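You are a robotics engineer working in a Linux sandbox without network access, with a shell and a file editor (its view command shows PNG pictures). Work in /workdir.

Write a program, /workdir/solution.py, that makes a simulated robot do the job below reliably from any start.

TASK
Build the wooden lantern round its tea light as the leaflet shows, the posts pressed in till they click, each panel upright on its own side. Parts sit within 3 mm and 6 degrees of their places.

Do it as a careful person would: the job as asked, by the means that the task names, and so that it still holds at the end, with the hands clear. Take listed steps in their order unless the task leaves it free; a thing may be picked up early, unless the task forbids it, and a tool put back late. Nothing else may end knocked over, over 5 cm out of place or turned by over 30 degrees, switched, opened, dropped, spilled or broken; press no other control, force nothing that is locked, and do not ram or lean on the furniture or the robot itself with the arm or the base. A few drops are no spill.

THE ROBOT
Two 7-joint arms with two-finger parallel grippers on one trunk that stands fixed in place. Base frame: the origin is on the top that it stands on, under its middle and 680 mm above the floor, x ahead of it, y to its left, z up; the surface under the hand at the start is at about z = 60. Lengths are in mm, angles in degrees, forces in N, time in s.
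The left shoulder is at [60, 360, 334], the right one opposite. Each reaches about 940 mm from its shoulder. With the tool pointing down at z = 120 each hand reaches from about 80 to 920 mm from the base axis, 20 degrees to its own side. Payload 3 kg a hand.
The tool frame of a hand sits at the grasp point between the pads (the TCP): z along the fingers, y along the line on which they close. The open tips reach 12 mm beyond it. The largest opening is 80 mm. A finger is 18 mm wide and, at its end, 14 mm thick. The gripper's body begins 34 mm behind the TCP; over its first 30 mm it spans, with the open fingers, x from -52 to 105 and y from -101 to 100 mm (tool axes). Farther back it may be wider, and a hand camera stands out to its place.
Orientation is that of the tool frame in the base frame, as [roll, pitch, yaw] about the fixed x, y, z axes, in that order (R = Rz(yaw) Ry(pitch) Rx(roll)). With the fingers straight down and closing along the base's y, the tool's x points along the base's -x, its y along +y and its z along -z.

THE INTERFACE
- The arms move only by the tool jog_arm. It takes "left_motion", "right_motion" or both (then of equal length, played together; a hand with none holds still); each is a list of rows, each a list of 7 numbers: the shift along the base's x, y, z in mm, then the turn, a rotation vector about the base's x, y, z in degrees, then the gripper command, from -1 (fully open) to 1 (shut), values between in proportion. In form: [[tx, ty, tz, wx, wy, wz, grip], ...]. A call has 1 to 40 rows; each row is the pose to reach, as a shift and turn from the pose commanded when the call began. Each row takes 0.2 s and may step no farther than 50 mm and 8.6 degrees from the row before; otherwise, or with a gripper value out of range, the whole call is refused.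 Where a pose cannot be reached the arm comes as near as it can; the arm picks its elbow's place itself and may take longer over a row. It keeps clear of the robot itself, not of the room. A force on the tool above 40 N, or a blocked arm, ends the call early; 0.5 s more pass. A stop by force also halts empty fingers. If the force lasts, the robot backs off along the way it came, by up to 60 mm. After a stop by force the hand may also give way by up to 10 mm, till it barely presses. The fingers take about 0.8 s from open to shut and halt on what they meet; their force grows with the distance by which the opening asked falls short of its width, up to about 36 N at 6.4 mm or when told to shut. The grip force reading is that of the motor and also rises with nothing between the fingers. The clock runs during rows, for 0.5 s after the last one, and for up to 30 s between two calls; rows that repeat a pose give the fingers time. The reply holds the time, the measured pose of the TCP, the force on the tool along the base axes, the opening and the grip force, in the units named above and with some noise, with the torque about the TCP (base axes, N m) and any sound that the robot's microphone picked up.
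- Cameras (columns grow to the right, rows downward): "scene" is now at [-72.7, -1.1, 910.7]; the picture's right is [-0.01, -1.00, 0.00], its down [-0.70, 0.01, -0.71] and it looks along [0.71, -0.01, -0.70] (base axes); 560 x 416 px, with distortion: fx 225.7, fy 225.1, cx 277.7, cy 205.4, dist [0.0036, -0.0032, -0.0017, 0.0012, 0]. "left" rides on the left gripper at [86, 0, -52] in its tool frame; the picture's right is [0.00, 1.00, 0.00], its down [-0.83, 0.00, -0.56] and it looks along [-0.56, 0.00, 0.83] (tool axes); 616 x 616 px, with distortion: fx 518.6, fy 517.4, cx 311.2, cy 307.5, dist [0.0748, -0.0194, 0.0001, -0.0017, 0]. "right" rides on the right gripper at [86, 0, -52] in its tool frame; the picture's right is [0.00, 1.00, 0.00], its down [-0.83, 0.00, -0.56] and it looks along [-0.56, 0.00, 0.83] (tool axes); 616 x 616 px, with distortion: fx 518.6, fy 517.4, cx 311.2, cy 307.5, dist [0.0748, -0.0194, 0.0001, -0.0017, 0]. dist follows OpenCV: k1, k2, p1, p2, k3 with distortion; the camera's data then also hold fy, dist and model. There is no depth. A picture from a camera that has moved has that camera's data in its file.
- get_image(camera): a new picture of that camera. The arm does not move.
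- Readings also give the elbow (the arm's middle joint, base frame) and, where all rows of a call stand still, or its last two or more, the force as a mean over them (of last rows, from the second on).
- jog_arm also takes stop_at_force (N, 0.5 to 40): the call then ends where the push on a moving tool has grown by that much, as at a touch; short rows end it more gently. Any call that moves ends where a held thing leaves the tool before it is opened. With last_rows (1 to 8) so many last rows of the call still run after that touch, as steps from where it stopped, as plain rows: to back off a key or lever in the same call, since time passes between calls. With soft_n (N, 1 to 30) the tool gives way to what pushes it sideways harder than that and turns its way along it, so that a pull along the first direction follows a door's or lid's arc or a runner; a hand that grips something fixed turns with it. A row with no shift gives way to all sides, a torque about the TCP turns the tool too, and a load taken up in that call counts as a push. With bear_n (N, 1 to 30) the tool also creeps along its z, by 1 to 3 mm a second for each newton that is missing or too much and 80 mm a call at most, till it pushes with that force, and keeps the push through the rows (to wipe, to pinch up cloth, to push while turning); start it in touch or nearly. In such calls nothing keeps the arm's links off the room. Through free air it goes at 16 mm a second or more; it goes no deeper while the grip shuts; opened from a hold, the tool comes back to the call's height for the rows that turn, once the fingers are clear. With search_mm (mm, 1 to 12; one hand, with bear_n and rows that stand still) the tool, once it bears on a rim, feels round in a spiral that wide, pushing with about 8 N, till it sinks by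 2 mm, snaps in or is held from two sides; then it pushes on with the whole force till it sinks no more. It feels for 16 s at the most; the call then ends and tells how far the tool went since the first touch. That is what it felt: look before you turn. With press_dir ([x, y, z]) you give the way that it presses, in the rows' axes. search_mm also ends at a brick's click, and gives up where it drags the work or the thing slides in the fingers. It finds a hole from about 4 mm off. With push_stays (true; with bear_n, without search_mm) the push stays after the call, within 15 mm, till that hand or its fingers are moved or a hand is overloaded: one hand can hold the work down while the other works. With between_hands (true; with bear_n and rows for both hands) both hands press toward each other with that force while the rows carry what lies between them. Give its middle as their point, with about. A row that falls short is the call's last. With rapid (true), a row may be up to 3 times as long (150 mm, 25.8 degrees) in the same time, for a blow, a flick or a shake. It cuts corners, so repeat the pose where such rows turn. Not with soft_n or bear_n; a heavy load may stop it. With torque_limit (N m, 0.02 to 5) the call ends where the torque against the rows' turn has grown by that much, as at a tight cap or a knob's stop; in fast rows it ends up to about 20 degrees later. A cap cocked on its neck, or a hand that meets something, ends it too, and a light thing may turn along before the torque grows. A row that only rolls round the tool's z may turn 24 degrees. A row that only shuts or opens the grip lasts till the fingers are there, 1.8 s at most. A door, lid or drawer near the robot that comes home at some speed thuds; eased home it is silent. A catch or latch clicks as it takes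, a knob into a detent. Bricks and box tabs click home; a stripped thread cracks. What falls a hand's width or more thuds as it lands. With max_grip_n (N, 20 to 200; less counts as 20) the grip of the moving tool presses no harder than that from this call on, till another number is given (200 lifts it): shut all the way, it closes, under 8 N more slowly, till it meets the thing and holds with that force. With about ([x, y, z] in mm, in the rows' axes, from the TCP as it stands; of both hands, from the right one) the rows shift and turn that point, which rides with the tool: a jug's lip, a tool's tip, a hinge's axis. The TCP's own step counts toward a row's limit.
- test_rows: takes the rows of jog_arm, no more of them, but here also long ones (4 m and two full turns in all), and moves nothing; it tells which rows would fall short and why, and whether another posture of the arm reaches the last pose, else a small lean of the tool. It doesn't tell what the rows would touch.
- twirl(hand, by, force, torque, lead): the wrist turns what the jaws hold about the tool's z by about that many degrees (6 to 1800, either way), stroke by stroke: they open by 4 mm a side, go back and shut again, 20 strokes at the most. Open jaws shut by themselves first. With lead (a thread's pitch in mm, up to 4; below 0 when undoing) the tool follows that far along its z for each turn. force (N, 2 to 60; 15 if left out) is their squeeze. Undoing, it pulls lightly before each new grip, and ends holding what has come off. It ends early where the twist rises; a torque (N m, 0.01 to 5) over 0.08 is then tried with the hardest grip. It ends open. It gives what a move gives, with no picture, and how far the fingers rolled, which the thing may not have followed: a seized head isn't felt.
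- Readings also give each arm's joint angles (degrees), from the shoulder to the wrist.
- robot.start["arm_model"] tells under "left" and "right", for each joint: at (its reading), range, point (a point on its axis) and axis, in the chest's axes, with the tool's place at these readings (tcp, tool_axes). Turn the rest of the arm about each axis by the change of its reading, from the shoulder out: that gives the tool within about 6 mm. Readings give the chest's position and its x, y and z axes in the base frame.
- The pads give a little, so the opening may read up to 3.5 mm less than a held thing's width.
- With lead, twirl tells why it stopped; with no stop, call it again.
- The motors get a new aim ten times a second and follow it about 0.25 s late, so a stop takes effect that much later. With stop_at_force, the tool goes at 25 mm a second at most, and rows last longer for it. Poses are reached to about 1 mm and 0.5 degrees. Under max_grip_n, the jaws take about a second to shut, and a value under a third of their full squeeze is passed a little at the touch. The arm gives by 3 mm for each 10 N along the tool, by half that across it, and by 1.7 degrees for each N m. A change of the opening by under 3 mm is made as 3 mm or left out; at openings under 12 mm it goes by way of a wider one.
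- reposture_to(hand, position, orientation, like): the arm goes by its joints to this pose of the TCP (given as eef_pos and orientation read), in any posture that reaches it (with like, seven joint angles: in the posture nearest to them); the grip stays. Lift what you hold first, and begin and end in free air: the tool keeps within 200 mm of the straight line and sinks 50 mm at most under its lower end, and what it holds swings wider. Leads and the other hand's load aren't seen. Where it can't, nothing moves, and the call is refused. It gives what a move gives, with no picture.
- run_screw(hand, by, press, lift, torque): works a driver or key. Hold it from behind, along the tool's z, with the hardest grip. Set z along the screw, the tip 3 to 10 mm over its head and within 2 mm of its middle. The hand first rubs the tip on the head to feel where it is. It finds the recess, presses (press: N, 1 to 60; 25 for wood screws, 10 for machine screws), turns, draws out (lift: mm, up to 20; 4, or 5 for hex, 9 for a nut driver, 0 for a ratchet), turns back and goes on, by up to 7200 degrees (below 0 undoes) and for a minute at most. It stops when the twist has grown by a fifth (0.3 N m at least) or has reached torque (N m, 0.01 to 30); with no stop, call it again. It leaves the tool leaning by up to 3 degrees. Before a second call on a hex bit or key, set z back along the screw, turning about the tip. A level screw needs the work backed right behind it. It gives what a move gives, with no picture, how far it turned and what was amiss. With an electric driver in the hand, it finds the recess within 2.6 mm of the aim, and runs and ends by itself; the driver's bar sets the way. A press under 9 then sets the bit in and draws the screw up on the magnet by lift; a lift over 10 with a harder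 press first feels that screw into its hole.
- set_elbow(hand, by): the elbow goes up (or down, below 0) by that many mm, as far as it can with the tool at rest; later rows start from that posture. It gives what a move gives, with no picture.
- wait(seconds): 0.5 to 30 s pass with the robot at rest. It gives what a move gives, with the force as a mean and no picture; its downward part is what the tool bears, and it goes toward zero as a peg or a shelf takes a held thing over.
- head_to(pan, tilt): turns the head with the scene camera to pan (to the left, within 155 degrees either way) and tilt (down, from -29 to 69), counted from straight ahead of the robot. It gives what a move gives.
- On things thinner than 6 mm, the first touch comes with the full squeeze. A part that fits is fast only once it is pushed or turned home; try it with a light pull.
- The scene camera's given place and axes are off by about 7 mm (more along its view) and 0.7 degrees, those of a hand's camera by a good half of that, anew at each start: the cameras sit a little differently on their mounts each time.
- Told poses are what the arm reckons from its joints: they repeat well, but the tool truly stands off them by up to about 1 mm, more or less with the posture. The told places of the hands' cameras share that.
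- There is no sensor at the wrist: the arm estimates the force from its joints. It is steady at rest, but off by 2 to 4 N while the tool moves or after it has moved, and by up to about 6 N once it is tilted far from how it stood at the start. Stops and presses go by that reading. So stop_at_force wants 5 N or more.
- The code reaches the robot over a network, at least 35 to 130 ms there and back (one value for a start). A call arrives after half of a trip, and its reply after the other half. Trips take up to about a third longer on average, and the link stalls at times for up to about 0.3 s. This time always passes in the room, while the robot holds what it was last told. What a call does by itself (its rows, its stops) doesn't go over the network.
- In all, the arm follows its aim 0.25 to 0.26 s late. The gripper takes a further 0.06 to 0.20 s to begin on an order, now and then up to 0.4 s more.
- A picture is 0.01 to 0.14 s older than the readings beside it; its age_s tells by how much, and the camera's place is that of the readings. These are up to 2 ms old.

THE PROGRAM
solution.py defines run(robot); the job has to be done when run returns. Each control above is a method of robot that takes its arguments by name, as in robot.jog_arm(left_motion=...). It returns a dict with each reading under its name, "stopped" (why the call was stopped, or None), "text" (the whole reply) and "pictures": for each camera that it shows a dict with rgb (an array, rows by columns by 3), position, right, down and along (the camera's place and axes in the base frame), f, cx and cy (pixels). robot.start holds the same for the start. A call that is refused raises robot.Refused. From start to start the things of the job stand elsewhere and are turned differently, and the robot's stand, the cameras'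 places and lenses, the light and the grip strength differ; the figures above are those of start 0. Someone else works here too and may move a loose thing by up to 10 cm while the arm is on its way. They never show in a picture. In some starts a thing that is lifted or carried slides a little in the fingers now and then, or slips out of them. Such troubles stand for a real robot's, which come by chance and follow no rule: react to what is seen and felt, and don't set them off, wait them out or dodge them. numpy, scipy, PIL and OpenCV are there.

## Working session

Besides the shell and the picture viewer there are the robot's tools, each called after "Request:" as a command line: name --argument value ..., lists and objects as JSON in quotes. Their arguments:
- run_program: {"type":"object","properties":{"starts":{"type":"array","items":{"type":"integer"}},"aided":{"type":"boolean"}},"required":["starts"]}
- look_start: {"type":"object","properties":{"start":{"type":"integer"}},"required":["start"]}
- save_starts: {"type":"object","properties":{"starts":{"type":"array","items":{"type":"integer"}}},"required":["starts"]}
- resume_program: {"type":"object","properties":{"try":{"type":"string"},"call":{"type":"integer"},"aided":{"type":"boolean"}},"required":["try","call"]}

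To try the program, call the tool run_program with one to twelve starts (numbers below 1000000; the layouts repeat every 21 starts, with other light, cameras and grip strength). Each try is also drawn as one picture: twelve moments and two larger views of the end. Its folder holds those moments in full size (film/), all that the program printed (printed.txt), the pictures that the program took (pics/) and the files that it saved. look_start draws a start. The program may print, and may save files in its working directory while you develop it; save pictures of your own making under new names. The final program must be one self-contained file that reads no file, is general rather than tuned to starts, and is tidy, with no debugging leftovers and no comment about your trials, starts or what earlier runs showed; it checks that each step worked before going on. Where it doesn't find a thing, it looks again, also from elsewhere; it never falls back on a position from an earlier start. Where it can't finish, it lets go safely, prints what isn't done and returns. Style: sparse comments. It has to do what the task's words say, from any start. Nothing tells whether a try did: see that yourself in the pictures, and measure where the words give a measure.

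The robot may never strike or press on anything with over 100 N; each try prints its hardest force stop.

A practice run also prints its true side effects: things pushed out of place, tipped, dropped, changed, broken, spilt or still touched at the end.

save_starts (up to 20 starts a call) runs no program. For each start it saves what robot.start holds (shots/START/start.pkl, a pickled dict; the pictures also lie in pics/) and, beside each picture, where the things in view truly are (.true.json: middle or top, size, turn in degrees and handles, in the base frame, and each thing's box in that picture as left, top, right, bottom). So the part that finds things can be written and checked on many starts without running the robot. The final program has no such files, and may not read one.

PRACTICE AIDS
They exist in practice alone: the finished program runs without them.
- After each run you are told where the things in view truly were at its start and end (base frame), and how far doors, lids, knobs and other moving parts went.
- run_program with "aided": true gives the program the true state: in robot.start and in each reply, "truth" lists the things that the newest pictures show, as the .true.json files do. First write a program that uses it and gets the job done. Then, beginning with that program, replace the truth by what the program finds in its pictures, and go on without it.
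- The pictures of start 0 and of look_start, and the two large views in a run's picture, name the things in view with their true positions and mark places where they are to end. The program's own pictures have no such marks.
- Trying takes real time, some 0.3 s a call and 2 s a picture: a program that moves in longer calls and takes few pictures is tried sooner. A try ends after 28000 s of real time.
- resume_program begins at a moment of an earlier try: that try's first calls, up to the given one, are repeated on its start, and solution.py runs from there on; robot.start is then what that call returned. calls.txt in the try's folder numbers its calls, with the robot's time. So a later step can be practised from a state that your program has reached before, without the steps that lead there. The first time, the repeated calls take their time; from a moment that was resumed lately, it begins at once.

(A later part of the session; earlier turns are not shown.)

```bash
cd /workdir; cat src/a_head.py src/d_arm.py src/e_world.py
```

```text
"""Builds the wooden lantern: tea light, four posts, four panels, roof."""
import collections
import functools
import itertools

import cv2
import numpy as np
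from scipy.ndimage import gaussian_filter, gaussian_filter1d, map_coordinates, maximum_filter
from scipy.sparse.csgraph import dijkstra
from scipy.spatial import cKDTree
from scipy.spatial.distance import cdist
from scipy.spatial.transform import Rotation

X, Y, Z = np.eye(3)
HANDS = ("left", "right")
CAMERA = np.array([[0, -0.8266, -0.5628, 86], [1, 0, 0, 0], [0, -0.5628, 0.8266, -52], [0, 0, 0, 1]])
DOWN = np.diag([-1.0, 1.0, -1.0])


class Trouble(Exception):
    """A step went wrong in a way that another attempt may mend."""


class Impossible(Trouble):
    """No way was found to do a step as things stand."""


# ---------------------------------------------------------------- poses

def turn(vector):
    return Rotation.from_rotvec(np.asarray(vector, float), degrees=True).as_matrix()


def turn_of(matrix):
    return Rotation.from_matrix(matrix).as_rotvec(degrees=True)


def pose(at=(0, 0, 0), yaw=0.0, axes=None):
    T = np.eye(4)
    T[:3, :3] = turn(Z * yaw) if axes is None else axes
    T[:3, 3] = at
    return T


def shifted(T, by):
    T = T.copy()
    T[..., :3, 3] += by
    return T


def nudged(T, twist):
    return pose(T[:3, 3] + twist[:3], axes=turn(twist[3:]) @ T[:3, :3])


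def offset(A, B):
    """The shift and turn that lead from pose A to pose B."""
    return np.r_[B[:3, 3] - A[:3, 3], turn_of(B[:3, :3] @ A[:3, :3].T)]


def apply(T, points):
    return np.asarray(points) @ T[:3, :3].T + T[:3, 3]


def yaw_of(T):
    return np.degrees(np.arctan2(T[1, 0], T[0, 0]))


def lean_of(T):
    return np.degrees(np.arccos(np.clip(T[2, 2], -1, 1)))


def wrap(angle, period=360.0):
    return (angle + period / 2) % period - period / 2


inv = np.linalg.inv
norm = np.linalg.norm


# ---------------------------------------------------------------- the arm's geometry

class Chain:
    """Forward and inverse kinematics of one arm, for many postures at once."""

    def __init__(self, start, hand):
        model = start["arm_model"][hand]
        chest = pose(start["chest position"], axes=np.array(start["chest axes"]).T)
        self.zero = np.array(model["at"])
        self.low, self.high = np.array(model["range"]).T
        self.points = apply(chest, model["point"])
        axes = np.array(model["axis"]) @ chest[:3, :3].T
        self.axes = axes / norm(axes, axis=1)[:, None]
        self.cross = np.array([np.cross(np.eye(3), axis) for axis in self.axes])
        self.tool = inv(self.links(np.array([start[hand + "_joint angles"]]))[0, 6]) @ tool_reading(start, hand)
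        self.shoulder = self.points[1]
        self.link_of, self.balls, self.radii = self.cover_links()

    def cover_links(self):
        shoulder, upper, elbow, wrist, flange = self.points[[1, 2, 3, 4, 6]]
        fore = wrist + self.axes[4] * ((elbow - wrist) @ self.axes[4]) * 0.75
        head = flange + self.axes[6] * ((wrist - flange) @ self.axes[6])
        balls = [(0, shoulder - Z * d, r) for d, r in ((0, 85), (90, 75), (170, 70), (250, 90))]
        balls += [(1, shoulder + self.axes[1] * d, 68) for d in (-75, 75)]
        balls += [(2, shoulder + (upper - shoulder) * f, 63) for f in (0.3, 0.45, 0.6, 0.8)]
        balls += [(3, elbow + self.axes[3] * d, 58) for d in (-52, 0, 52)]
        balls += [(3, (elbow + fore) / 2, 60)]
        balls += [(4, fore + (wrist - fore) * f, 58) for f in (0, 0.15, 0.3, 0.45)]
        balls += [(4, fore + (wrist - fore) * f + self.axes[5] * d, r) for d in (-75, 75)
                  for f, r in ((0.6, 36), (0.8, 42), (1, 50))]
        balls += [(5, wrist, 54), (5, (wrist + head) / 2, 52), (5, head, 52), (6, (head + flange) / 2, 50),
                  (6, flange * 0.85 + head * 0.15, 46)]
        return (np.array(column) for column in zip(*balls))

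    def links(self, q):
        angle = np.radians(q - self.zero)[..., None, None]
        joint = np.zeros((len(q), 7, 4, 4))
        joint[..., :3, :3] = np.eye(3) + np.sin(angle) * self.cross + (1 - np.cos(angle)) * (self.cross @ self.cross)
        joint[..., :3, 3] = self.points - (joint[..., :3, :3] @ self.points[..., None])[..., 0]
        joint[..., 3, 3] = 1
        for k in range(1, 7):
            joint[:, k] = joint[:, k - 1] @ joint[:, k]
        return joint

    def forward(self, q):
        return self.links(q)[:, 6] @ self.tool

    def spheres(self, q):
        links = self.links(q)[:, self.link_of]
        return (links[..., :3, :3] @ self.balls[..., None])[..., 0] + links[..., :3, 3]

    def jacobian(self, links):
        """The tool's motion for each joint; a turn of one radian counts as 200 mm."""
        axes = (links[..., :3, :3] @ self.axes[..., None])[..., 0]
        points = (links[..., :3, :3] @ self.points[..., None])[..., 0] + links[..., :3, 3]
        return np.concatenate([np.cross(axes, (links[:, 6] @ self.tool)[:, None, :3, 3] - points), 200 * axes], 2)

    def seeds(self, goals, swivel):
        """Elbow-up postures that face the goals."""
        way = goals[:, :3, 3] - 200 * goals[:, :3, 2] - self.shoulder
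        heading = np.degrees(np.arctan2(way[:, 1], way[:, 0])) * np.sign(self.axes[0, 2])
        q = np.tile([0.0, 0, swivel, 115, 0, 65, 0], (len(goals), 1))
        q[:, 0] = heading - swivel
        rest = self.forward(q)[:, :3, :3].transpose(0, 2, 1) @ goals[:, :3, :3]
        roll = np.degrees(np.arctan2(rest[:, 1, 0] - rest[:, 0, 1], rest[:, 0, 0] + rest[:, 1, 1]))
        middle = (self.low[6] + self.high[6]) / 2
        q[:, 6] = middle + wrap(roll * np.sign(self.axes[6] @ self.tool[:3, 2]) - middle)
        return np.clip(q, self.low + 5, self.high - 5)

    def strain(self, q):
        """Grows as a posture nears the joints' ends or loses a way to move."""
        room = np.minimum(q - self.low, self.high - q)
        ease = np.linalg.svd(self.jacobian(self.links(q)), compute_uv=False)[:, 5]
        return (4 * ramp(room, 25, 4) ** 3).sum(1) + 99 * (room.min(1) < 3) + 4 * ramp(ease, 85, 25) ** 2 + 99 * (ease < 18)

    def solve(self, goals, q, rounds=25):
        """Least joint motion from q to each goal; gives the postures and how far they fall short."""
        q = np.array(q, float)
        for _ in range(rounds + 1):
            links = self.links(q)
            tool = links[:, 6] @ self.tool
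            twist = Rotation.from_matrix(goals[:, :3, :3] @ tool[:, :3, :3].transpose(0, 2, 1)).as_rotvec()
            miss = np.c_[goals[:, :3, 3] - tool[:, :3, 3], 200 * twist]
            short = norm(miss, axis=1)
            if _ == rounds or short.max() < 0.3:
                break
            J = self.jacobian(links)
            step = np.degrees(J @ np.linalg.solve(J.transpose(0, 2, 1) @ J + 60 * np.eye(6), miss[..., None]))[..., 0]
            step *= np.minimum(1, 20 / (np.abs(step).max(1, keepdims=True) + 1e-9))
            q = np.clip(q + step, self.low, self.high)
        return q, short


def tool_reading(reply, hand):
    axes = Rotation.from_euler("xyz", reply[hand + "_orientation"], degrees=True).as_matrix()
    return pose(reply[hand + "_eef_pos"], axes=axes)


# ---------------------------------------------------------------- what is known of the table

AREA = (90, -480), (1020, 480)
FALL_AREA = (30, -620), (1050, 620)
WIDE_AREA = (250, -850), (850, 850)
HOLDER_FLOOR = {"post": 5.0, **{name: 4.0 for name in PANELS}}
KIT = ("leaflet", "leaflet", "post holder", "panel holder", "panel holder", "base", "roof", "tea light", *PANELS,
       *["post"] * 4)
LANDINGS = {  # height and tilt in which a round or flat part may come to rest
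    "tea light": [(10, 0), (22, 0), (8, 25), (19, 90), (31, 90), (25, 134), (37, 134)],
    "roof": [(12, 0), (22, 0), (106, 0), (12, 12), (25, 25), (40, 43), (52, 62), (58, 78), (60, 102), (55, 120), (33, 149), (34, 180)],
}
FAIR, GOOD = 0.33, 0.6


def merit(views, thing, others):
    """How well a thing fits the pictures; the colour tests may mislead for one that leans."""
    share, count = match(views, thing, others)
    colour = max(colour_match(views, thing, others), ramp(share, 0.55, 0.72) * (lean_of(thing.T) > 30))
    overlap = sum(thing.holds(other.cloud, -1.5).sum() for other in others if thing.fallen and norm(other.at - thing.at) < 220)
    return share * colour * min(count / 25, 1) * ramp(overlap, 40, 24)


def settle(views, thing, others, shift=6.0, angle=6.0):
    """Refines the place of a thing, which stays level unless it has fallen; gives how well it then fits the pictures."""
    before = thing.T
    if thing.fallen:
        for scale in 1, 0.4:
            snap(views, thing, others, free_twists(thing, scale * shift, scale * angle))
            fit(views, thing, others, [2, 2, 2, 2, 2, 2])
    else:
        snap(views, thing, others, flat_twists(shift, angle * (thing.shape.period > 0)))
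        fit(views, thing, others, [4, 4, 0.4, 0.1, 0.1, 3])
    if not thing.shape.period:
        thing.T = thing.T @ pose(yaw=yaw_of(inv(thing.T) @ before))
    return merit(views, thing, others)


def end_for_end(thing):
    middle = thing.shape.middle
    return thing.T @ pose(middle, axes=turn(Y * 180)) @ pose(-middle)


class World:
    def __init__(self):
        self.z, self.things = 0.0, []

    def all(self, kind):
        return [thing for thing in self.things if thing.kind == kind and not thing.lost]

    def but(self, *left_out):
        return [thing for thing in self.things if thing not in left_out and not thing.lost]

    def put(self, thing, T):
        """Moves a thing, and with it the fallen parts that lie on it."""
        for part in self.but(thing):
            over = np.abs(apply(inv(thing.T), part.middle)[:2]).max() < 58
            if part.fallen and not thing.fallen and over and part.cloud[:, 2].min() > self.z + 6:
                part.T = T @ inv(thing.T) @ part.T
        thing.T = T

    def find_table(self, views):
        ground, heights = Ground(views, *AREA, 5.0), np.arange(-90, 181, 15.0)
        scores = [sum(score for kind in ("base", "roof")
                      for score, _ in ground.search(SHAPES[kind], pose(Z * z), 90, 1)) for z in heights]
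        self.z = heights[np.argmax(gaussian_filter1d(scores, 0.7))]

    def complete(self):
        leaflets = [thing for thing in self.all("leaflet") if abs(thing.at[1]) < AREA[1][1]]
        return leaflets and all(len(self.all(kind)) == KIT.count(kind) for kind in KIT if kind != "leaflet")

    def guesses(self, views, thing, reach):
        kind, shape = thing.kind, thing.shape
        low, high = WIDE_AREA if kind == "leaflet" else FALL_AREA if thing.fallen else AREA
        if reach:
            low, high = np.clip(np.clip(thing.middle[:2], low, high) + [[-reach], [reach]], *FALL_AREA)
        ground = Ground(views, low, high, 4.0 if kind == "leaflet" else 3.0, self.but(thing) if thing.fallen else ())
        if kind == "post":
            found = [holder.T @ pose([*hole, HOLDER_FLOOR[kind]]) for holder in self.all("post holder") for hole in rectangle(30)]
        else:
            found = [T for _, T in ground.search(shape, pose(Z * (self.z + HOLDER_FLOOR.get(kind, 0))), shape.period, 5)]
        period = 90 if kind == "lantern" else shape.period or 1
        found = [T @ pose(yaw=period * round((yaw_of(thing.T) - yaw_of(T)) / period)) for T in found]
        if kind == "lantern":
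            return [T @ pose(yaw=side) for T in found[:3] for side in (0, 90, -90, 180)]
        if thing.fallen and kind in LANDINGS:
            for z, tilt in LANDINGS[kind]:
                rest = pose(Z * (self.z + z), axes=turn(X * tilt))
                found += [T for _, T in ground.search(shape, rest, 360 if tilt else shape.period, 3)]
        elif thing.fallen:
            for T in fill_hue(views, kind, self.but(thing), np.r_[low, self.z - 3], np.r_[high, self.z + 135]):
                level_side = np.degrees(np.arctan2(T[2, 1], T[2, 0]))
                found += [T @ pose(yaw=level_side + roll) for roll in (0, 22, 45, 68)] if kind == "post" else [T]
        return found

    def candidates(self, views, thing, reach, least, also=()):
        """The thing at each distinct place where it fits the pictures better than `least`, the best one first."""
        others, found, distinct = self.but(thing), [], []
        for n, T in enumerate([*also, *self.guesses(views, thing, reach)]):
            trial = Thing(thing.kind, T, thing.shape)
            trial.fallen = thing.fallen
            if not any(other.holds(trial.middle[None], [4, 4, 0]).any() or norm(other.middle - trial.middle) < 25
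                       and other.kind == trial.kind for other in others):
                score = settle(views, trial, others)
                if 0.6 * FAIR < score < 0.8:
                    score = settle(views, trial, others)
                found.append((score - 0.02 * (n > 0), trial))
        for score, trial in sorted(found, key=lambda pair: -pair[0]):
            if score > least and all(norm(trial.middle - other.middle) > 25 for other in distinct):
                distinct.append(trial)
                note('   find', thing.kind, score, trial.middle, trial.T[:3, 2], yaw_of(trial.T))
        return distinct

    def find(self, views, thing, reach=None, least=FAIR, also=()):
        found = self.candidates(views, thing, reach, least, also)
        if found:
            thing.T, thing.lost = found[0].T, False
        return bool(found)

    def refine_fallen(self, thing, close, far, last):
        """Fits a fallen part closely and tells its ends apart; one that still stands has hardly turned over."""
        others, views, results = self.but(thing), close + far, []
        self.find(views, thing, 70, also=[thing.T])
        settle(views, thing, others, 3, 3)
        for T in [thing.T, end_for_end(thing)] if thing.kind in HUES else [thing.T]:
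            thing.T = T
            fit(views, thing, others, [1, 1, 1, 1, 1, 1])
            results.append((match(views, thing, others)[0] + 0.08 * thing.T[2, 2] * last[2, 2], thing.T))
        note('   ends', [r[0] for r in results], colour_match(views, thing, others), merit(close, thing, others), thing.middle)
        thing.T = max(results, key=lambda result: result[0])[1]
        thing.views, thing.lost = views, merit(close, thing, others) < 0.5
        thing.tumbled |= not thing.lost and lean_of(thing.T) > 30

    def review(self, views):
        """Follows the things in plain sight that fit the pictures clearly better somewhere else."""
        for thing in self.but():
            others, trial = self.but(thing), Thing(thing.kind, thing.T, thing.shape)
            if not thing.fallen and len(thing.shape.edges) and match(views, trial, others)[1] > 0.2 * len(thing.shape.edges) + 20:
                score = settle(views, trial, others)
                note('   review', thing.kind, score, match(views, trial, others)[1], offset(thing.T, trial.T))
                if score < FAIR:
                    self.find(views, thing, 110, max(score + 0.25, 0.5))

    def track(self, views, thing, shift):
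        """Refines the thing's place; makes sure from the newest picture that it has not been moved."""
        before, others = thing.T, self.but(thing)
        settle(views, thing, others, shift, shift)
        if thing.fallen:
            fit(views[-1:], thing, others, [0.3] * 6, reaches=(5, 3, 2, 1.5))
        share, count = match(views[-1:], thing, others)
        note('track', thing.kind, share, count, offset(before, thing.T), thing.at, yaw_of(thing.T))
        if count < 15 or share > GOOD:
            return
        if not thing.fallen and self.find(views[-1:], thing, 60, max(share + 0.15, FAIR)):
            thing.lost = norm(thing.at - before[:3, 3]) > 10
        else:
            thing.lost = share < FAIR
        if thing.lost:
            raise Trouble(f"the {thing.kind} is not where it was")
```

```bash
cd /workdir; cat src/g_job.py
```

```text
# ---------------------------------------------------------------- ways to hold the parts

Grip = collections.namedtuple("Grip", "pose width opening cost")
Handling = collections.namedtuple("Handling", "height width opening turns yaws tilts entry")
HANDLING = {
    "spot": Handling(16.5, 0, 0, 4, (0, 30, 60), (0, 15, 30, 45, 58), 0),  # pressed on with shut fingers
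    "tea light": Handling(18.8, 37, 56, 12, (0,), (0, 10, 20, 28, 36), 4),
    "post": Handling(89, 18, 38, 4, (0,), (0, 10, 20, 30, 40), 8),
    "roof": Handling(24, 24, 46, 4, (0, 30, 60), (0, 12, 24), 8),
    **{name: Handling(82, 4, 24, 2, (0,), (0, 9, 18), 90) for name in PANELS},
}
FLAT = turn(X * 90), turn(X * -90)
PANEL_RIM = np.vstack([lattice((-24, 0, 24), [0], (7, 82)), lattice((-29, 29), [0], (16, 45, 74))])
SPARE = {  # for fallen parts: points to hold, tool axes to swing round from, depths short of the points, width, opening
    "post": [(np.outer((20, 38, 56, 74, 89), Z), [DOWN], (0, 4, 8), 18, 34)],
    "tea light": [([Z * 8.5], [DOWN], (0, 4, 8, 12), 37, 54), ([Z * 20.5], [DOWN], [0], 37, 54), ([[18, 0, 8.5]], FLAT, [0], 17, 30)],
    "roof": [([Z * 24], [DOWN], [0], 24, 46), (lattice([50], (-30, 0, 30), [3]), FLAT, [0], 6, 26)],
    **{name: [(np.outer((14, 30, 45, 60, 75), Z), [turn(Z * 90)], (3, 6, 8, 9, 10), 73, 80), (PANEL_RIM, [DOWN], [0], 4, 22)]
       for name in PANELS},
}


def columns(grips):
    return Grip(*map(np.array, zip(*grips)))


@functools.cache
def turnings(kind):
    n = HANDLING[kind].turns
    return np.array([pose(yaw=360 * k / n) for k in range(n)])


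@functools.cache
def working_grips(kind):
    """Tool poses in the part's frame from above; on low things the lower corner of the fingertips keeps its height."""
    how, grips = HANDLING[kind], []
    for yaw, tilt in itertools.product(how.yaws, sorted({sign * tilt for tilt in how.tilts for sign in (1, -1)})):
        axes = turn(Z * yaw) @ DOWN @ turn(Y * tilt)
        rise = (np.abs(axes[2]) @ [9.5, 0, 11.5] - 11.5) * (how.height < 20)
        grips.append(Grip(pose(Z * (how.height + rise), axes=axes), how.width, how.opening, 0.0))
    return grips


@functools.cache
def all_grips(kind, spare):
    grips = list(working_grips(kind))
    for points, frames, backs, width, opening in SPARE[kind] if spare else ():
        for point, axes, pitch, back in itertools.product(points, frames, range(0, 360, 15), backs):
            T = pose(point, axes=axes @ turn(Y * pitch)) @ pose(-Z * back)
            if not Thing("hand", T, hand_shape(opening)).holds(SHAPES[kind].cloud, 2).any():
                grips.append(Grip(T, width, opening, 2 + back / 3))
    return [grip._replace(pose=turning @ grip.pose) for grip in grips for turning in turnings(kind)]


def swept(opening):
    """The room that a hand takes up while it comes or goes along its fingers."""
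    return hand_shape(round(opening)).boxes + [0, 0, -35, 0, 0, 35]


def separation(T, boxes, others):
    """The least gap between some boxes and others that stand in each of the poses T."""
    own, theirs = np.broadcast_to(np.eye(3), (len(T), 3, 3)), T[:, :3, :3].transpose(0, 2, 1)
    axes = np.concatenate([own, theirs, np.cross(own[:, :, None], theirs[:, None]).reshape(-1, 9, 3)], 1)
    axes /= norm(axes, axis=2, keepdims=True) + 1e-6
    local = axes @ T[:, :3, :3]
    apart = (axes @ boxes[:, :3].T)[..., None] - (local @ others[:, :3].T + axes @ T[:, :3, 3:])[:, :, None]
    extent = (np.abs(axes) @ boxes[:, 3:].T)[..., None] + (np.abs(local) @ others[:, 3:].T)[:, :, None]
    return (np.abs(apart) - extent).max(1).min((1, 2))


def crowding(held, takers):
    """What it costs to take a part by each of some grips while the other hand holds it."""
    gaps = np.zeros(len(takers.cost))
    for opening in set(takers.opening):
        alike = takers.opening == opening
        gaps[alike] = separation(inv(held.pose) @ takers.pose[alike], swept(min(held.width + 15, 80)), swept(opening))
    return np.where(gaps > 8, 8 * ramp(gaps, 30, 8) ** 2, np.inf)


# ---------------------------------------------------------------- planning the steps

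SEATS = {
    "tea light": [pose(Z * RECESS_FLOOR)],
    "post": [pose([*corner, BASE_TOP - TENON]) for corner in CORNERS],
    "roof": [pose(Z * (BASE_TOP - TENON + POST_BODY_TOP))],
    **{name: [pose(turn(Z * a) @ [PITCH, 0, BASE_TOP], a + 90) for a in (0, 90, 180, 270)] for name in PANELS},
}
STEPS = ("tea light", *["post"] * 4, *PANELS, "roof")
SIDE_FROM_FIR = {"fir": 0, "house": 1, "heart": 2, "star": 3}  # anticlockwise, seen from above
STANDOFF, HAND_OVER_COST = 110.0, 10.0

Plan = collections.namedtuple("Plan", "cost arm thing grip q seat")


def tools_at(kind, poses, grips):
    """The tool's pose for each grip, each pose of the part and each of its turnings."""
    return np.array(poses)[:, None] @ turnings(kind) @ columns(grips).pose[:, None, None]


def approach(goals):
    return [goals @ pose(-Z * back) for back in (STANDOFF, 45, 0)]


def slant(tools):
    return np.degrees(np.arccos(np.clip(-tools[..., 2, 2], -1, 1)))


def hover_height(kind):
    """How high above its seat a part arrives."""
    return max(HANDLING[kind].entry + 35, 130 - SEATS[kind][0][2, 3])


def argmin(cost):
    return np.unravel_index(cost.argmin(), cost.shape)


def cheapest(plans):
    """The best of the plans that can be carried out, if there is one."""
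    return min((plan for plan in plans if plan and np.isfinite(plan.cost)), key=lambda plan: plan.cost, default=None)


def turned_grip(kind, index, turning):
    grip = working_grips(kind)[index]
    return grip._replace(pose=turnings(kind)[turning] @ grip.pose)


def held_by(arm):
    return Grip(inv(arm.grip), arm.hold, arm.hold + 15, 0.0)


class Planner:
    def __init__(self, world, arms, lantern):
        self.world, self.arms, self.lantern = world, arms, lantern
        self.fitted, self.setbacks, self.rng = [], 0, np.random.default_rng(0)
        kit = np.vstack([thing.cloud for thing in world.but() if abs(thing.at[1]) < AREA[1][1]])
        self.table = lattice(*(np.arange(values.min() + 40, values.max() - 39, 15) for values in kit.T[:2]), [world.z])

    @property
    def todo(self):
        return STEPS[len(self.fitted):]

    def varied(self, cost):
        """After setbacks, other ways than the cheapest get their turn."""
        return cost + self.rng.random(cost.shape) * min(max(self.setbacks - 1, 0), 5)

    def pick_costs(self, arm, things):
        kind = things[0].kind
        goals = tools_at(kind, [thing.T for thing in things], working_grips(kind))
        cost, q = arm.obstacles().stations(approach(goals) + [shifted(goals, Z * 50)], HANDLING[kind].opening)
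        return cost + slant(goals) / 16, q

    def place_costs(self, arm, kind, seats, grips, *left_out):
        goals = tools_at(kind, seats, grips)
        path = [shifted(goals, Z * f * hover_height(kind)) for f in (1, 0.4, 0)]
        cost, q = arm.obstacles(*left_out).stations(path, np.minimum(columns(grips).width + 15, 80)[:, None, None])
        return cost + slant(goals) / 16, q

    def open_seats(self, kind):
        sides = dict(self.fitted)
        if kind in PANELS and "fir" in sides:
            return [(sides["fir"] + SIDE_FROM_FIR[kind]) % 4]
        return [k for k in range(len(SEATS[kind])) if (kind, k) not in self.fitted]

    def seat_poses(self, kind):
        return [self.lantern.T @ SEATS[kind][k] for k in self.open_seats(kind)]

    def outlook(self, sites):
        """What the steps to come would cost, for each site of the lantern and each side that the fir may take."""
        total = np.zeros((len(sites), 4))
        for kind in dict.fromkeys(self.todo):
            things, indices = self.world.all(kind), self.open_seats(kind)
            seats = [site @ SEATS[kind][k] for site in sites for k in indices]
            cost = np.full(len(seats), 100.0 if kind == self.todo[0] else 20.0)
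            for arm in self.arms if things else ():
                picks = self.pick_costs(arm, things)[0].min((1, 2))
                usable = picks < min(picks.min() + 6, np.inf)
                if usable.any():
                    grips = list(itertools.compress(working_grips(kind), usable))
                    places = self.place_costs(arm, kind, seats, grips, self.lantern, *things)[0]
                    cost = np.minimum(cost, (picks[usable, None] + places.min(2)).min(0))
            cost = cost.reshape(len(sites), -1)
            if kind in PANELS and len(indices) == 4:
                total += np.roll(cost, -SIDE_FROM_FIR[kind], 1)
            else:
                total += cost.sum(1, keepdims=True)
        return total

    def next_seats(self):
        kind = self.todo[0]
        return [self.outlook([self.lantern.T])[0].argmin()] if kind == "fir" else self.open_seats(kind)

    def plan_fetch(self):
        """The best way to fetch the next part; of several seats, the most awkward one is filled first."""
        kind, indices = self.todo[0], self.next_seats()
        things, grips = self.world.all(kind), working_grips(kind)
        seats, plans = [self.lantern.T @ SEATS[kind][k] for k in indices], collections.defaultdict(list)
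        for arm in self.arms:
            picks, q = self.pick_costs(arm, things)
            picks = self.varied(picks + np.abs(q - arm.q).max(3) / 400)
            places = self.place_costs(arm, kind, seats, grips, *things[:kind != "post"])[0].min(2)
            for index, place in zip(indices, places.T):
                cost = picks + place[:, None, None]
                g, t, s = argmin(cost)
                plans[index].append(Plan(cost.min(), arm, things[t], turned_grip(kind, g, s), q[g, t, s], index))
        return max(filter(None, map(cheapest, plans.values())), key=lambda plan: plan.cost, default=None)

    def takeovers(self, arm, thing, held, depth):
        """The grips by which the other hand may take a part, and what each costs for each way that it is held."""
        takers = [grip for grip in all_grips(thing.kind, depth > 1) if grip.cost < 3.1]
        onward = columns(takers).cost + self.onward(arm.other, thing, takers, depth - 1)
        return takers, HAND_OVER_COST + onward + [crowding(grip, columns(takers)) for grip in held]

    def onward(self, arm, thing, held, depth):
        """For each way of holding a part: the cost of seating it, with up to `depth` hand-overs."""
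        cost, upright = np.full(len(held), np.inf), slant(columns(held).pose) < 62
        if upright.any():
            grips = list(itertools.compress(held, upright))
            cost[upright] = self.place_costs(arm, thing.kind, self.seat_poses(thing.kind), grips, thing)[0].min((1, 2))
        return np.minimum(cost, self.takeovers(arm, thing, held, depth)[1].min(1)) if depth else cost

    def plan_rescue(self, thing):
        """The best way to take up a fallen part so that it can be brought to its seat."""
        grips = [grip for grip in all_grips(thing.kind, True) if slant(thing.T @ grip.pose) < 62]
        goals, picks = thing.T @ columns(grips).pose, []
        for arm in self.arms:
            cost, q = arm.obstacles().stations(approach(goals), columns(grips).opening)
            picks.append((arm, self.varied(cost + columns(grips).cost + slant(goals) / 16), q))
        best = None
        for depth, (arm, cost, q) in itertools.product((1, 2), picks):
            usable = cost.argsort()[:min(150, np.isfinite(cost).sum())]
            if len(usable) and (not best or best.cost > depth * HAND_OVER_COST * (depth > 1) + 8):
                total = cost[usable] + self.onward(arm, thing, [grips[k] for k in usable], depth)
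                k = usable[total.argmin()]
                best = cheapest([best, Plan(total.min(), arm, thing, grips[k], q[k], None)])
        return best

    def plan_hand_over(self, giver):
        """The posture in which to offer the part, and the other hand's plan for taking it."""
        thing, taker, rng, options = giver.load, giver.other, self.rng, []
        takers, cost = self.takeovers(giver, thing, [giver_grip := held_by(giver)], 1)
        if not np.isfinite(cost.min()):
            takers, cost = self.takeovers(giver, thing, [giver_grip], 2)
        cost, room = self.varied(cost[0]), giver.obstacles()
        for k in cost.argsort()[:min(4, np.isfinite(cost).sum())]:
            axes = Rotation.random(3000, random_state=rng).as_matrix()
            axes = axes[(giver.side * axes[:, 1] @ (giver_grip.pose[:3, 2] - takers[k].pose[:3, 2])).argsort()[:300]]
            spots = rng.uniform([280, -200, self.world.z + 150], [680, 200, self.world.z + 420], (len(axes), 3))
            parts = np.array([pose(spot, axes=R) for spot, R in zip(spots, axes)]) @ pose(-thing.shape.middle)
            give, give_q = room.stations([parts @ giver_grip.pose @ pose(-Z * back) for back in (0, 70)], giver.width)
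            take, take_q = taker.obstacles().stations(approach(parts @ takers[k].pose), takers[k].opening)
            total = cost[k] + give + take + (spots[:, 2] - self.world.z) / 80 + 20 * ramp(room.tree.query(spots)[0], 130, 70)
            options += [(total[n], give_q[n], take_q[n], takers[k]) for n in np.nonzero(np.isfinite(total))[0]]
        for total, give_q, take_q, grip in sorted(options, key=lambda option: option[0])[:60]:
            goal = giver.chain.forward(give_q[None]) @ giver.grip @ grip.pose
            postures = np.vstack([take_q, taker.chain.solve(goal, take_q[None])[0]])
            if Obstacles(taker, [], give_q).from_arm(postures).min() > 25:
                return give_q, Plan(total, taker, thing, grip, take_q, None)
        raise Impossible(f"the {thing.kind} cannot be handed over")

    def clutter(self, left_out):
        """The points of each other thing on the table."""
        feet = [circle(MAST[0, 3])] + [circle(130, arm.chain.shoulder[:2]) for arm in self.arms]
        return [thing.cloud for thing in self.world.but(left_out)] + [level(foot, self.world.z) for foot in feet]

    def free_spots(self, thing):
        room = cKDTree(np.vstack(self.clutter(thing))[:, :2]).query(self.table[:, :2])[0]
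        return self.table[np.argsort(-room)[:60:5]]

    def sites(self, thing, spins, apart, shunned=None):
        """Places that a thing can slide to in a straight line, that lie well for the arms and away from what is shunned."""
        here, others = thing.T, self.clutter(thing)
        cloud, firsts = np.vstack(others), np.cumsum([0, *map(len, others[:-1])])
        tall = np.vstack([MAST[:1, :3], cloud[cloud[:, 2] > self.world.z + 100]])
        points = np.vstack([thing.middle[:2], circle(30, thing.middle[:2], 8),
                            self.table[norm(self.table - thing.middle, axis=1) < 320, :2]])
        reach = np.array([norm(points - arm.chain.shoulder[:2], axis=1) for arm in self.arms])
        strain = 3 * (ramp(reach, 560, 900) + ramp(reach, 400, 150)) + norm(points - points[0], axis=1) / 1000
        strain += ramp(cdist(points, tall[::5, :2]).min(1), 240, 80)
        if shunned is not None:
            strain += 3 * ramp(cdist(points, shunned[::5, :2]).min(1), 240, 40)

        def room(T):
            gaps = np.abs(apply(inv(T), cloud) - thing.shape.middle) - np.ptp(thing.shape.cloud, axis=0) / 2
            return np.minimum.reduceat(gaps.max(1), firsts)

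        def clear(site):
            way = offset(here, site)
            return all((room(nudged(here, way * f)) > needed).all() for f in np.linspace(1, 0.05, 20))

        spins = spins if thing is self.lantern and len(self.fitted) > 1 else (0,)  # only a post gives a hold to turn it by
        sites, needed = [], np.minimum(8, room(here) - 1)
        for spin, ranking in itertools.product(spins, (strain.max(0), *strain)):
            chosen = []
            for point in points[ranking.argsort()]:
                site = nudged(here, [*(point - points[0]), 0, 0, 0, spin])
                if all(norm(offset(site, other)) > apart for other in sites + chosen) and clear(site):
                    chosen.append(site)
                    if len(chosen) == (2 if len(spins) > 1 else 4):
                        break
            sites += chosen
        return sites

    def plan_moving(self, thing, handles, sites):
        """How to hold or press on one of the handles so as to slide the thing to the first site that allows it."""
        kind = handles[0].kind
        goals = tools_at(kind, [handle.T for handle in handles], working_grips(kind))
        picks = [self.pick_costs(arm, handles) for arm in self.arms]
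        for site in sites:
            way, plans = offset(thing.T, site), []
            for arm, (cost, q) in zip(self.arms, picks):
                best = np.unravel_index(cost.argsort(None)[:200], cost.shape)
                path = [nudged(thing.T, way * f) @ inv(thing.T) @ goals[best] for f in (0.25, 0.5, 0.75, 1)]
                path = [*approach(goals[best]), *path, shifted(path[-1], Z * 60)]
                total = self.varied(cost[best] + arm.obstacles(thing).stations(path, HANDLING[kind].opening)[0])
                g, t, s = np.array(best)[:, total.argmin()]
                plans.append(Plan(total.min(), arm, handles[t], turned_grip(kind, g, s), q[g, t, s], site))
            if cheapest(plans):
                return cheapest(plans)
        return None

    def handles(self, thing):
        """Where to hold the lantern by its newest parts, or else the spots to press on."""
        if thing is self.lantern and self.fitted:
            return [Thing(kind, thing.T @ SEATS[kind][k]) for kind, k in self.fitted if kind == self.fitted[-1][0]]
        points = level(circle(40, n=8), BASE_TOP) if thing is self.lantern else SPARE[thing.kind][-1][0]
        points = np.unique(np.vstack([apply(thing.T @ pose(yaw=a), points) for a in (0, 180)]).round(), axis=0)
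        near = cdist(points[:, :2], thing.cloud[:, :2]) < 13
        return [Thing("spot", pose([*point[:2], thing.cloud[under, 2].max()])) for point, under in zip(points, near)]

    def plan_slide(self):
        """How to slide the lantern to a site that makes the steps to come easier."""
        lantern = self.lantern
        sites = [lantern.T] + self.sites(lantern, (0, -22, 22, -45, 45), 20)
        outlook = self.outlook(sites).min(1)
        note('sites', [(*site[:2, 3].round(), round(yaw_of(site)), cost) for site, cost in sorted(zip(sites, outlook), key=lambda p: p[1])[:6]], outlook[0], len(sites))
        better = [sites[k] for k in outlook.argsort() if outlook[k] < outlook[0] - 3]
        return better and self.plan_moving(lantern, self.handles(lantern), better)

    def plan_room(self, part):
        """What to slide, the fallen part or the lantern, and how, so that the part can be taken up."""
        def helps(thing, site):
            before = thing.T, part.T
            self.world.put(thing, site)
            plan = self.plan_rescue(part)
            thing.T, part.T = before
            return plan

        options = [(self.lantern, self.sites(self.lantern, (0, -45, 45, -90, 90), 60, part.cloud))]
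        if part.kind != "roof" or not 35 < lean_of(part.T) < 90:  # drawn by its upper edge, it would topple onto its knob
            options.insert(0, (part, self.sites(part, (), 45, np.vstack(self.clutter(part)))))
        rounds = [(True, option) for option in options]
        if all(thing.fallen for thing in self.world.all(part.kind)):
            rounds.append((False, options[self.setbacks % len(options)]))
        for at_once, (thing, sites) in rounds:
            useful = (site for site in sites if norm(offset(thing.T, site)) > 20 and (not at_once or helps(thing, site)))
            if plan := self.plan_moving(thing, self.handles(thing), useful):
                return thing, plan
        return None
```

```bash
cd /workdir; cat src/f_motion.py; cat st.py lg.sh
```

```text
# ---------------------------------------------------------------- moving the arms

MAST = np.array([[0, 0, 20, 62], [0, 0, 90, 62], [0, 0, 160, 55], *[[-30, 0, z, 45] for z in range(220, 900, 60)]])
JOINT_WEIGHTS = np.array([1.5, 1.5, 1, 1, 0.5, 0.5, 0.4])


class Obstacles:
    """All that one arm has to keep clear of."""

    def __init__(self, arm, things, other_q):
        other, column = arm.other.chain, arm.chain.link_of == 0
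        hand = Thing("hand", other.forward(other_q[None])[0], arm.other.shape)
        self.chain, self.floor = arm.chain, arm.world.z
        self.cloud = np.vstack([thing.cloud for thing in [*things, hand]])
        self.tree = cKDTree(self.cloud)
        self.balls = np.vstack([MAST[:, :3], other.spheres(other_q[None])[0], self.chain.balls[column]])
        self.radii = np.r_[MAST[:, 3], other.radii, self.chain.radii[column]]

    def from_boxes(self, tools, boxes):
        """For each tool pose and each box that rides on the tool: the gap to the nearest obstacle, up to 50 mm."""
        centres, radii = np.vstack([self.cloud, self.balls]), np.r_[np.zeros(len(self.cloud)), self.radii]
        low, high = (boxes[:, :3] - boxes[:, 3:]).min(0) - 50, (boxes[:, :3] + boxes[:, 3:]).max(0) + 50
        gaps = np.minimum(50, tools[:, 2, :3] @ boxes[:, :3].T - np.abs(tools[:, 2, :3]) @ boxes[:, 3:].T
                          + tools[:, 2, 3:] - self.floor)
        centres, bounds = np.ascontiguousarray(centres.T), (high - low)[:, None] / 2 + radii
        for gap, T in zip(gaps, tools):
            local = T[:3, :3].T @ (centres - T[:3, 3:])
            near = (np.abs(local - (low + high)[:, None] / 2) < bounds).all(0)
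            outside = np.maximum(np.abs(local[:, near] - boxes[:, :3, None]) - boxes[:, 3:, None], 0)
            gap[:] = np.minimum(gap, (norm(outside, axis=1) - radii[near]).min(1, initial=50))
        return gaps

    def from_arm(self, q):
        moving = self.chain.link_of > 0
        centres, radii = self.chain.spheres(q)[:, moving], self.chain.radii[moving]
        gaps = np.minimum(self.tree.query(centres, distance_upper_bound=130)[0], centres[..., 2] - self.floor)
        robot = cdist(centres.reshape(-1, 3), self.balls).reshape(len(q), len(radii), -1) - self.radii
        robot[:, self.chain.link_of[moving] < 4, -4:] = np.inf
        return (np.minimum(gaps, robot.min(2)) - radii).min(1)

    def from_all(self, q, boxes):
        return np.minimum(self.from_boxes(self.chain.forward(q), boxes).min(1), self.from_arm(q))

    def stations(self, path, opening):
        """For each of many paths, given as arrays of tool poses: its cost, and the posture to start it from."""
        shape = path[0].shape[:-2]
        path, opening = np.array(path).reshape(len(path), -1, 4, 4), np.broadcast_to(opening, shape).ravel()
        count = path.shape[1]
        q = np.vstack([self.chain.seeds(path[0], swivel) for swivel in (0, -40, 40)])
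        cost, alive = np.repeat([0, 0.2, 0.2], count), np.arange(3 * count)
        for k, poses in enumerate(path):
            q, short = self.chain.solve(poses[alive % count], q)
            gap = self.from_arm(q)
            cost[alive] += (self.chain.strain(q) + 5 * ramp(gap, 45, 8) ** 2) / len(path) + 99 * ((short > 1) | (gap < 8))
            if k == 0:
                start = q.copy()
            q, alive = q[cost[alive] < 15], alive[cost[alive] < 15]
            if not len(alive):
                break
        best = cost.reshape(3, count).argmin(0) * count + np.arange(count)
        cost, start = cost[best], start[best]
        for k in np.nonzero(cost < 15)[0]:
            gaps = self.from_boxes(path[:, k], hand_shape(round(opening[k])).boxes).min(0)
            body, fingers = gaps[:2].min(), gaps[2:].min()
            cost[k] += 3 * ramp(body, 16, 3) ** 2 + 2 * ramp(fingers, 4, 0) + 99 * (body < 3 or fingers < 0.8)
        return np.where(cost < 15, cost, np.inf).reshape(shape), start.reshape(*shape, 7)

    def waypoints(self, ends, boxes):
        """Free postures above and between two postures."""
        chain, rng = self.chain, np.random.default_rng(0)
        moves = list(itertools.product((0, 1), (40, 100, 170, 250), (0, 0.1, 0.25)))
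        tools = chain.forward(ends[[end for end, _, _ in moves]])
        for T, (_, rise, inward) in zip(tools, moves):
            T[:3, 3] += rise * Z + inward * (chain.shoulder - T[:3, 3]) * [1, 1, 0]
        raised = chain.solve(tools, ends[[end for end, _, _ in moves]])[0]
        pairs = raised[rng.integers(len(raised), size=(2, 500))]
        strewn = pairs[0] + rng.random((500, 1)) * (pairs[1] - pairs[0]) + rng.normal(size=(500, 7)) * 22
        at = chain.forward(strewn)[:, :3, 3]
        strewn = strewn[(at[:, 0] > 200) & (at[:, 0] < 800) & (np.abs(at[:, 1]) < 620) & (at[:, 2] < self.floor + 620)]
        strewn = strewn[(chain.strain(strewn) < 8) & (self.from_all(strewn, boxes) > 28)]
        return np.vstack([raised[chain.strain(raised) < 20], strewn[:90]])

    def route(self, start, goal, boxes):
        """Postures that lead from start to goal with as much room as can be had."""
        nodes = ends = np.array([start, goal])
        at_ends = self.from_all(ends, boxes)

        @functools.cache
        def room(i, j):
            q = np.linspace(nodes[i], nodes[j], 2 + int(np.abs((nodes[j] - nodes[i]) * JOINT_WEIGHTS).max() / 3))
            gaps = self.from_all(q, boxes)
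            excused = gaps > (at_ends - 2 + 0.6 * np.abs((q[:, None] - ends) * JOINT_WEIGHTS).max(2)).min(1)
            return gaps[~excused].min(initial=50)

        if room(0, 1) > 28:
            return [goal]
        nodes = np.vstack([ends, self.waypoints(ends, boxes)])
        for needed in 28, 15, 8:
            lengths = cdist(nodes * JOINT_WEIGHTS, nodes * JOINT_WEIGHTS) + 25
            for _ in range(250):
                after, way = dijkstra(lengths, indices=1, return_predecessors=True)[1], [0]
                if after[0] < 0:
                    break
                while way[-1] != 1 and room(*sorted((way[-1], after[way[-1]]))) > needed:
                    way.append(after[way[-1]])
                if way[-1] == 1:
                    return nodes[way[1:]]
                lengths[way[-1], after[way[-1]]] = lengths[after[way[-1]], way[-1]] = 0
        raise Trouble("there is no clear way for the arm")


class Link:
    """The robot, with its newest readings."""

    def __init__(self, robot):
        self.robot, self.reply, self.clicks = robot, robot.start, 0

    def call(self, name, **arguments):
        try:
            self.reply = getattr(self.robot, name)(**arguments)
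        except self.robot.Refused as refusal:
            raise Trouble(f"{name} was refused: {refusal}") from refusal
        self.clicks += any(word in str(self.reply.get("heard")) for word in ("snap", "click"))
        return self.reply


class Arm:
    def __init__(self, link, hand, world):
        self.link, self.hand, self.world = link, hand, world
        self.chain = Chain(link.reply, hand)
        self.side = np.sign(self.chain.shoulder[1])
        self.mount, self.squeeze = np.zeros(6), -1.0
        self.home = self.posture(pose([412, self.side * 607, 480], axes=DOWN))
        self.other = self.load = self.grip = self.hold = None

    @property
    def tool(self):
        return tool_reading(self.link.reply, self.hand)

    @property
    def q(self):
        return np.array(self.link.reply[self.hand + "_joint angles"], float)

    @property
    def width(self):
        return self.link.reply[self.hand + "_width"]

    @property
    def force(self):
        return np.array(self.link.reply[self.hand + "_ft_force"])

    @property
    def shape(self):
        return hand_shape(round(self.width))

    def obstacles(self, *left_out):
        """What will be in the way once the other arm is parked."""
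        return Obstacles(self, self.world.but(self.load, self.other.load, *left_out), self.other.home)

    def surroundings(self):
        return Obstacles(self, self.world.but(self.load), self.other.q)

    def boxes(self):
        if not self.load:
            return self.shape.boxes
        points = apply(self.grip, self.load.shape.cloud)
        return np.vstack([self.shape.boxes, boxes_between(points.min(0), points.max(0))])

    def carry(self):
        if self.load:
            self.load.T = self.tool @ self.grip
        for arm in self, self.other:
            if arm.load and arm.width < arm.hold - 2.5:
                load, arm.load = arm.load, None
                load.lost = load.fallen = True
                raise Trouble(f"the {load.kind} slipped out of the fingers")

    def move(self, shift=(0, 0, 0), spin=(0, 0, 0), step=25.0, rest=0, **options):
        """One straight move; gives by how much it fell short."""
        twist, before = np.r_[shift, spin].astype(float), self.tool
        n = int(np.clip(np.ceil(max(norm(shift) / step, norm(spin) / 5)), 1, 40 - rest))
        rows = [[*(twist * min(k / n, 1)).round(3).tolist(), self.squeeze] for k in range(1, n + 1 + rest)]
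        self.link.call("jog_arm", **{self.hand + "_motion": rows}, **options)
        self.carry()
        return offset(self.tool, nudged(before, twist))

    def go(self, goal, within=2.0, step=5.0):
        """Moves through free air, stopping at any touch, till the tool reads this near to the goal."""
        for _ in range(3):
            miss = offset(self.tool, goal)
            if norm(miss[:3]) < within and norm(miss[3:]) < within / 2:
                return
            short = self.move(miss[:3], miss[3:], step, stop_at_force=10)
            if self.link.reply["stopped"] or norm(short[:3]) > 5:
                raise Trouble(f"the {self.hand} hand did not get through: {self.link.reply['stopped']}")

    def open(self, opening):
        self.squeeze = 1 - min(opening, 80) / 40
        if abs(self.width - min(opening, 80)) > 1:
            self.move()

    def shut(self):
        self.squeeze = 1.0
        self.move(rest=2)

    def let_go(self):
        self.load = None
        self.open(self.width + 15)

    def look(self):
        self.link.call("wait", seconds=0.5)
        self.carry()
        picture = self.link.robot.get_image(camera=self.hand)["pictures"][self.hand]
        return View(picture, self.tool, self.width, self.mount)

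    def swing(self, q):
        """Goes by the joints, in pieces where the tool would stray far from a straight line."""
        start = self.q
        tools, sweep = self.chain.forward(np.linspace(start, q, 15)), np.abs(q - start).max()
        at, goal = tools[:, :3, 3], tools[-1]
        strays = norm(at - np.linspace(at[0], at[-1], 15), axis=1).max() > 120 or at[:, 2].min() < at[[0, -1], 2].min() - 30
        if strays or sweep > 170:
            self.swing((start + q) / 2)
            return self.swing(q)
        if sweep < 1:
            return
        try:
            angles = Rotation.from_matrix(goal[:3, :3]).as_euler("xyz", degrees=True)
            self.link.call("reposture_to", hand=self.hand, position=goal[:3, 3].tolist(), orientation=angles.tolist(),
                           like=q.tolist())
        except Trouble:
            for T in tools[2::3]:
                self.go(T, 4, 25)
        self.carry()
        if self.link.reply["stopped"]:
            way = self.chain.forward((self.q + 0.02 * (q - start))[None])[0, :3, 3] - self.chain.forward(self.q[None])[0, :3, 3]
            way *= 40 / (norm(way) + 1e-6)
            self.world.things.append(Thing("obstacle", shifted(self.tool, way), self.shape))
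            self.move(-way, step=5, stop_at_force=10)
            raise Trouble(f"the {self.hand} arm met something that it did not know of")

    def travel(self, goal):
        for q in self.surroundings().route(self.q, goal, self.boxes()):
            self.swing(q)

    def rise(self):
        """Goes straight up till the hand and its load are above the parts."""
        boxes, T = self.boxes(), self.tool
        lowest = (T[2, 3] + boxes[:, :3] @ T[2, :3] - boxes[:, 3:] @ np.abs(T[2, :3])).min()
        if lowest < self.world.z + 130:
            self.move(Z * (self.world.z + 140 - lowest), step=12)

    def withdraw(self, by=60):
        self.move(-by * self.tool[:3, 2], step=5, stop_at_force=10)

    def posture(self, T):
        return self.chain.solve(T[None], self.chain.seeds(T[None], 0), 40)[0][0]

    def park(self):
        if np.abs(self.q - self.home).max() > 8:
            self.travel(self.home)

    def viewpoint(self, point, distance, unlike):
        """The cost and posture of the best view of a point, with the hand turned unlike it was for the given views."""
        tools = []
        for yaw, pitch, roll in itertools.product(range(0, 360, 30), (0, 17, 34), (0, -22, 22)):
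            R = turn(Z * yaw) @ DOWN @ turn(Y * pitch) @ turn(X * roll)
            tools.append(pose(point - R @ (CAMERA[:3, 3] + distance * CAMERA[:3, 2]), axes=R))
        tools, obstacles = np.array(tools), self.obstacles()
        sights = (tools @ CAMERA)[:, :3, 2]
        cost, q = obstacles.stations([tools], self.width)
        cost += 3 * (1 + sights[:, 2]) + np.abs(q - self.q).max(1) / 200
        cost += 9 * ramp(obstacles.from_boxes(tools, self.boxes()).min(1), 50, 15)
        sight_lines = point - sights[:, None] * np.linspace(70, distance, 12)[:, None]
        cost += 6 * (obstacles.tree.query(sight_lines)[0].min(1) < 15)
        for view in unlike:
            cost += 2 * ramp(tools[:, :3, 1] @ view.tool[:3, 1], 0, 1) + 3 * ramp(sights @ view.T[:3, 2], 0.75, 1)
        return cost.min(), q[cost.argmin()]

    def look_at(self, point, distance, unlike=()):
        self.other.park()
        cost, q = self.viewpoint(point, distance, unlike)
        if not np.isfinite(cost):
            raise Trouble(f"the {self.hand} hand cannot get a view there")
        self.travel(q)
        return self.look()
import sys,glob,re,os
for d in sorted(glob.glob(f'/workdir/runs/{sys.argv[1]}_start*'),key=lambda d:int(d.split('start')[-1])):
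    if not os.path.exists(d+'/log.txt'): print(d,'no log'); continue
    L=open(d+'/log.txt').read().split('\n'); out=[]; call=0; z=''
    for l in L:
        m=re.match(r'  #(\d+)',l)
        if m:
            call=m.group(1); m=re.search(r' (jog|rep) . .*-> \[(.*?)\]',l)
            if m: z=m.group(1)[0]+'z'+m.group(2).split()[2].split('.')[0]
        if l.startswith('=== plan'): w=l[9:].replace('tea light','tea').split(); out.append(f'{w[0][:2]}{w[2][0].upper()}{float(w[1]):.0f}'+'r'*('RESCUE' in l))
        elif l.startswith('=== '): out.append(l.split()[1].upper())
        elif l.startswith('searched'): out.append('s')
        elif l.startswith('INJ'): out.append('INJ')
        elif l.startswith('top press'): out.append('TOP')
        elif l.startswith('!!!'):
            t=l[12:].replace('the ','')
            t=f'SLIP {z}' if 'slipped' in t else t[:48]
            if not (out and out[-1].endswith(t+']')): out.append(f'[#{call} {t}]')
        elif 'REFUSED' in l: out.append(f'REF#{call}')
        elif 'Error' in l: out.append(l[:100])
        elif l.startswith('cpu'): out.append(l.split('.')[0])
    p=open(d+'/printed.txt').read().strip().split('\n')
    print(d.split('/')[-1][4:],' '.join(out),'|',p[-1][:28])
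#!/bin/bash
# lg.sh RUN FROM TO [width]: log between call numbers, without moves
awk -v a=$2 -v b=$3 '/^  #[0-9]/{n=substr($1,2)+0} n>=a&&n<=b' runs/$1/log.txt | grep -v "kept\|KEYS" | grep -v "${5:-^  #}" | cut -c1-${4:-130}
```

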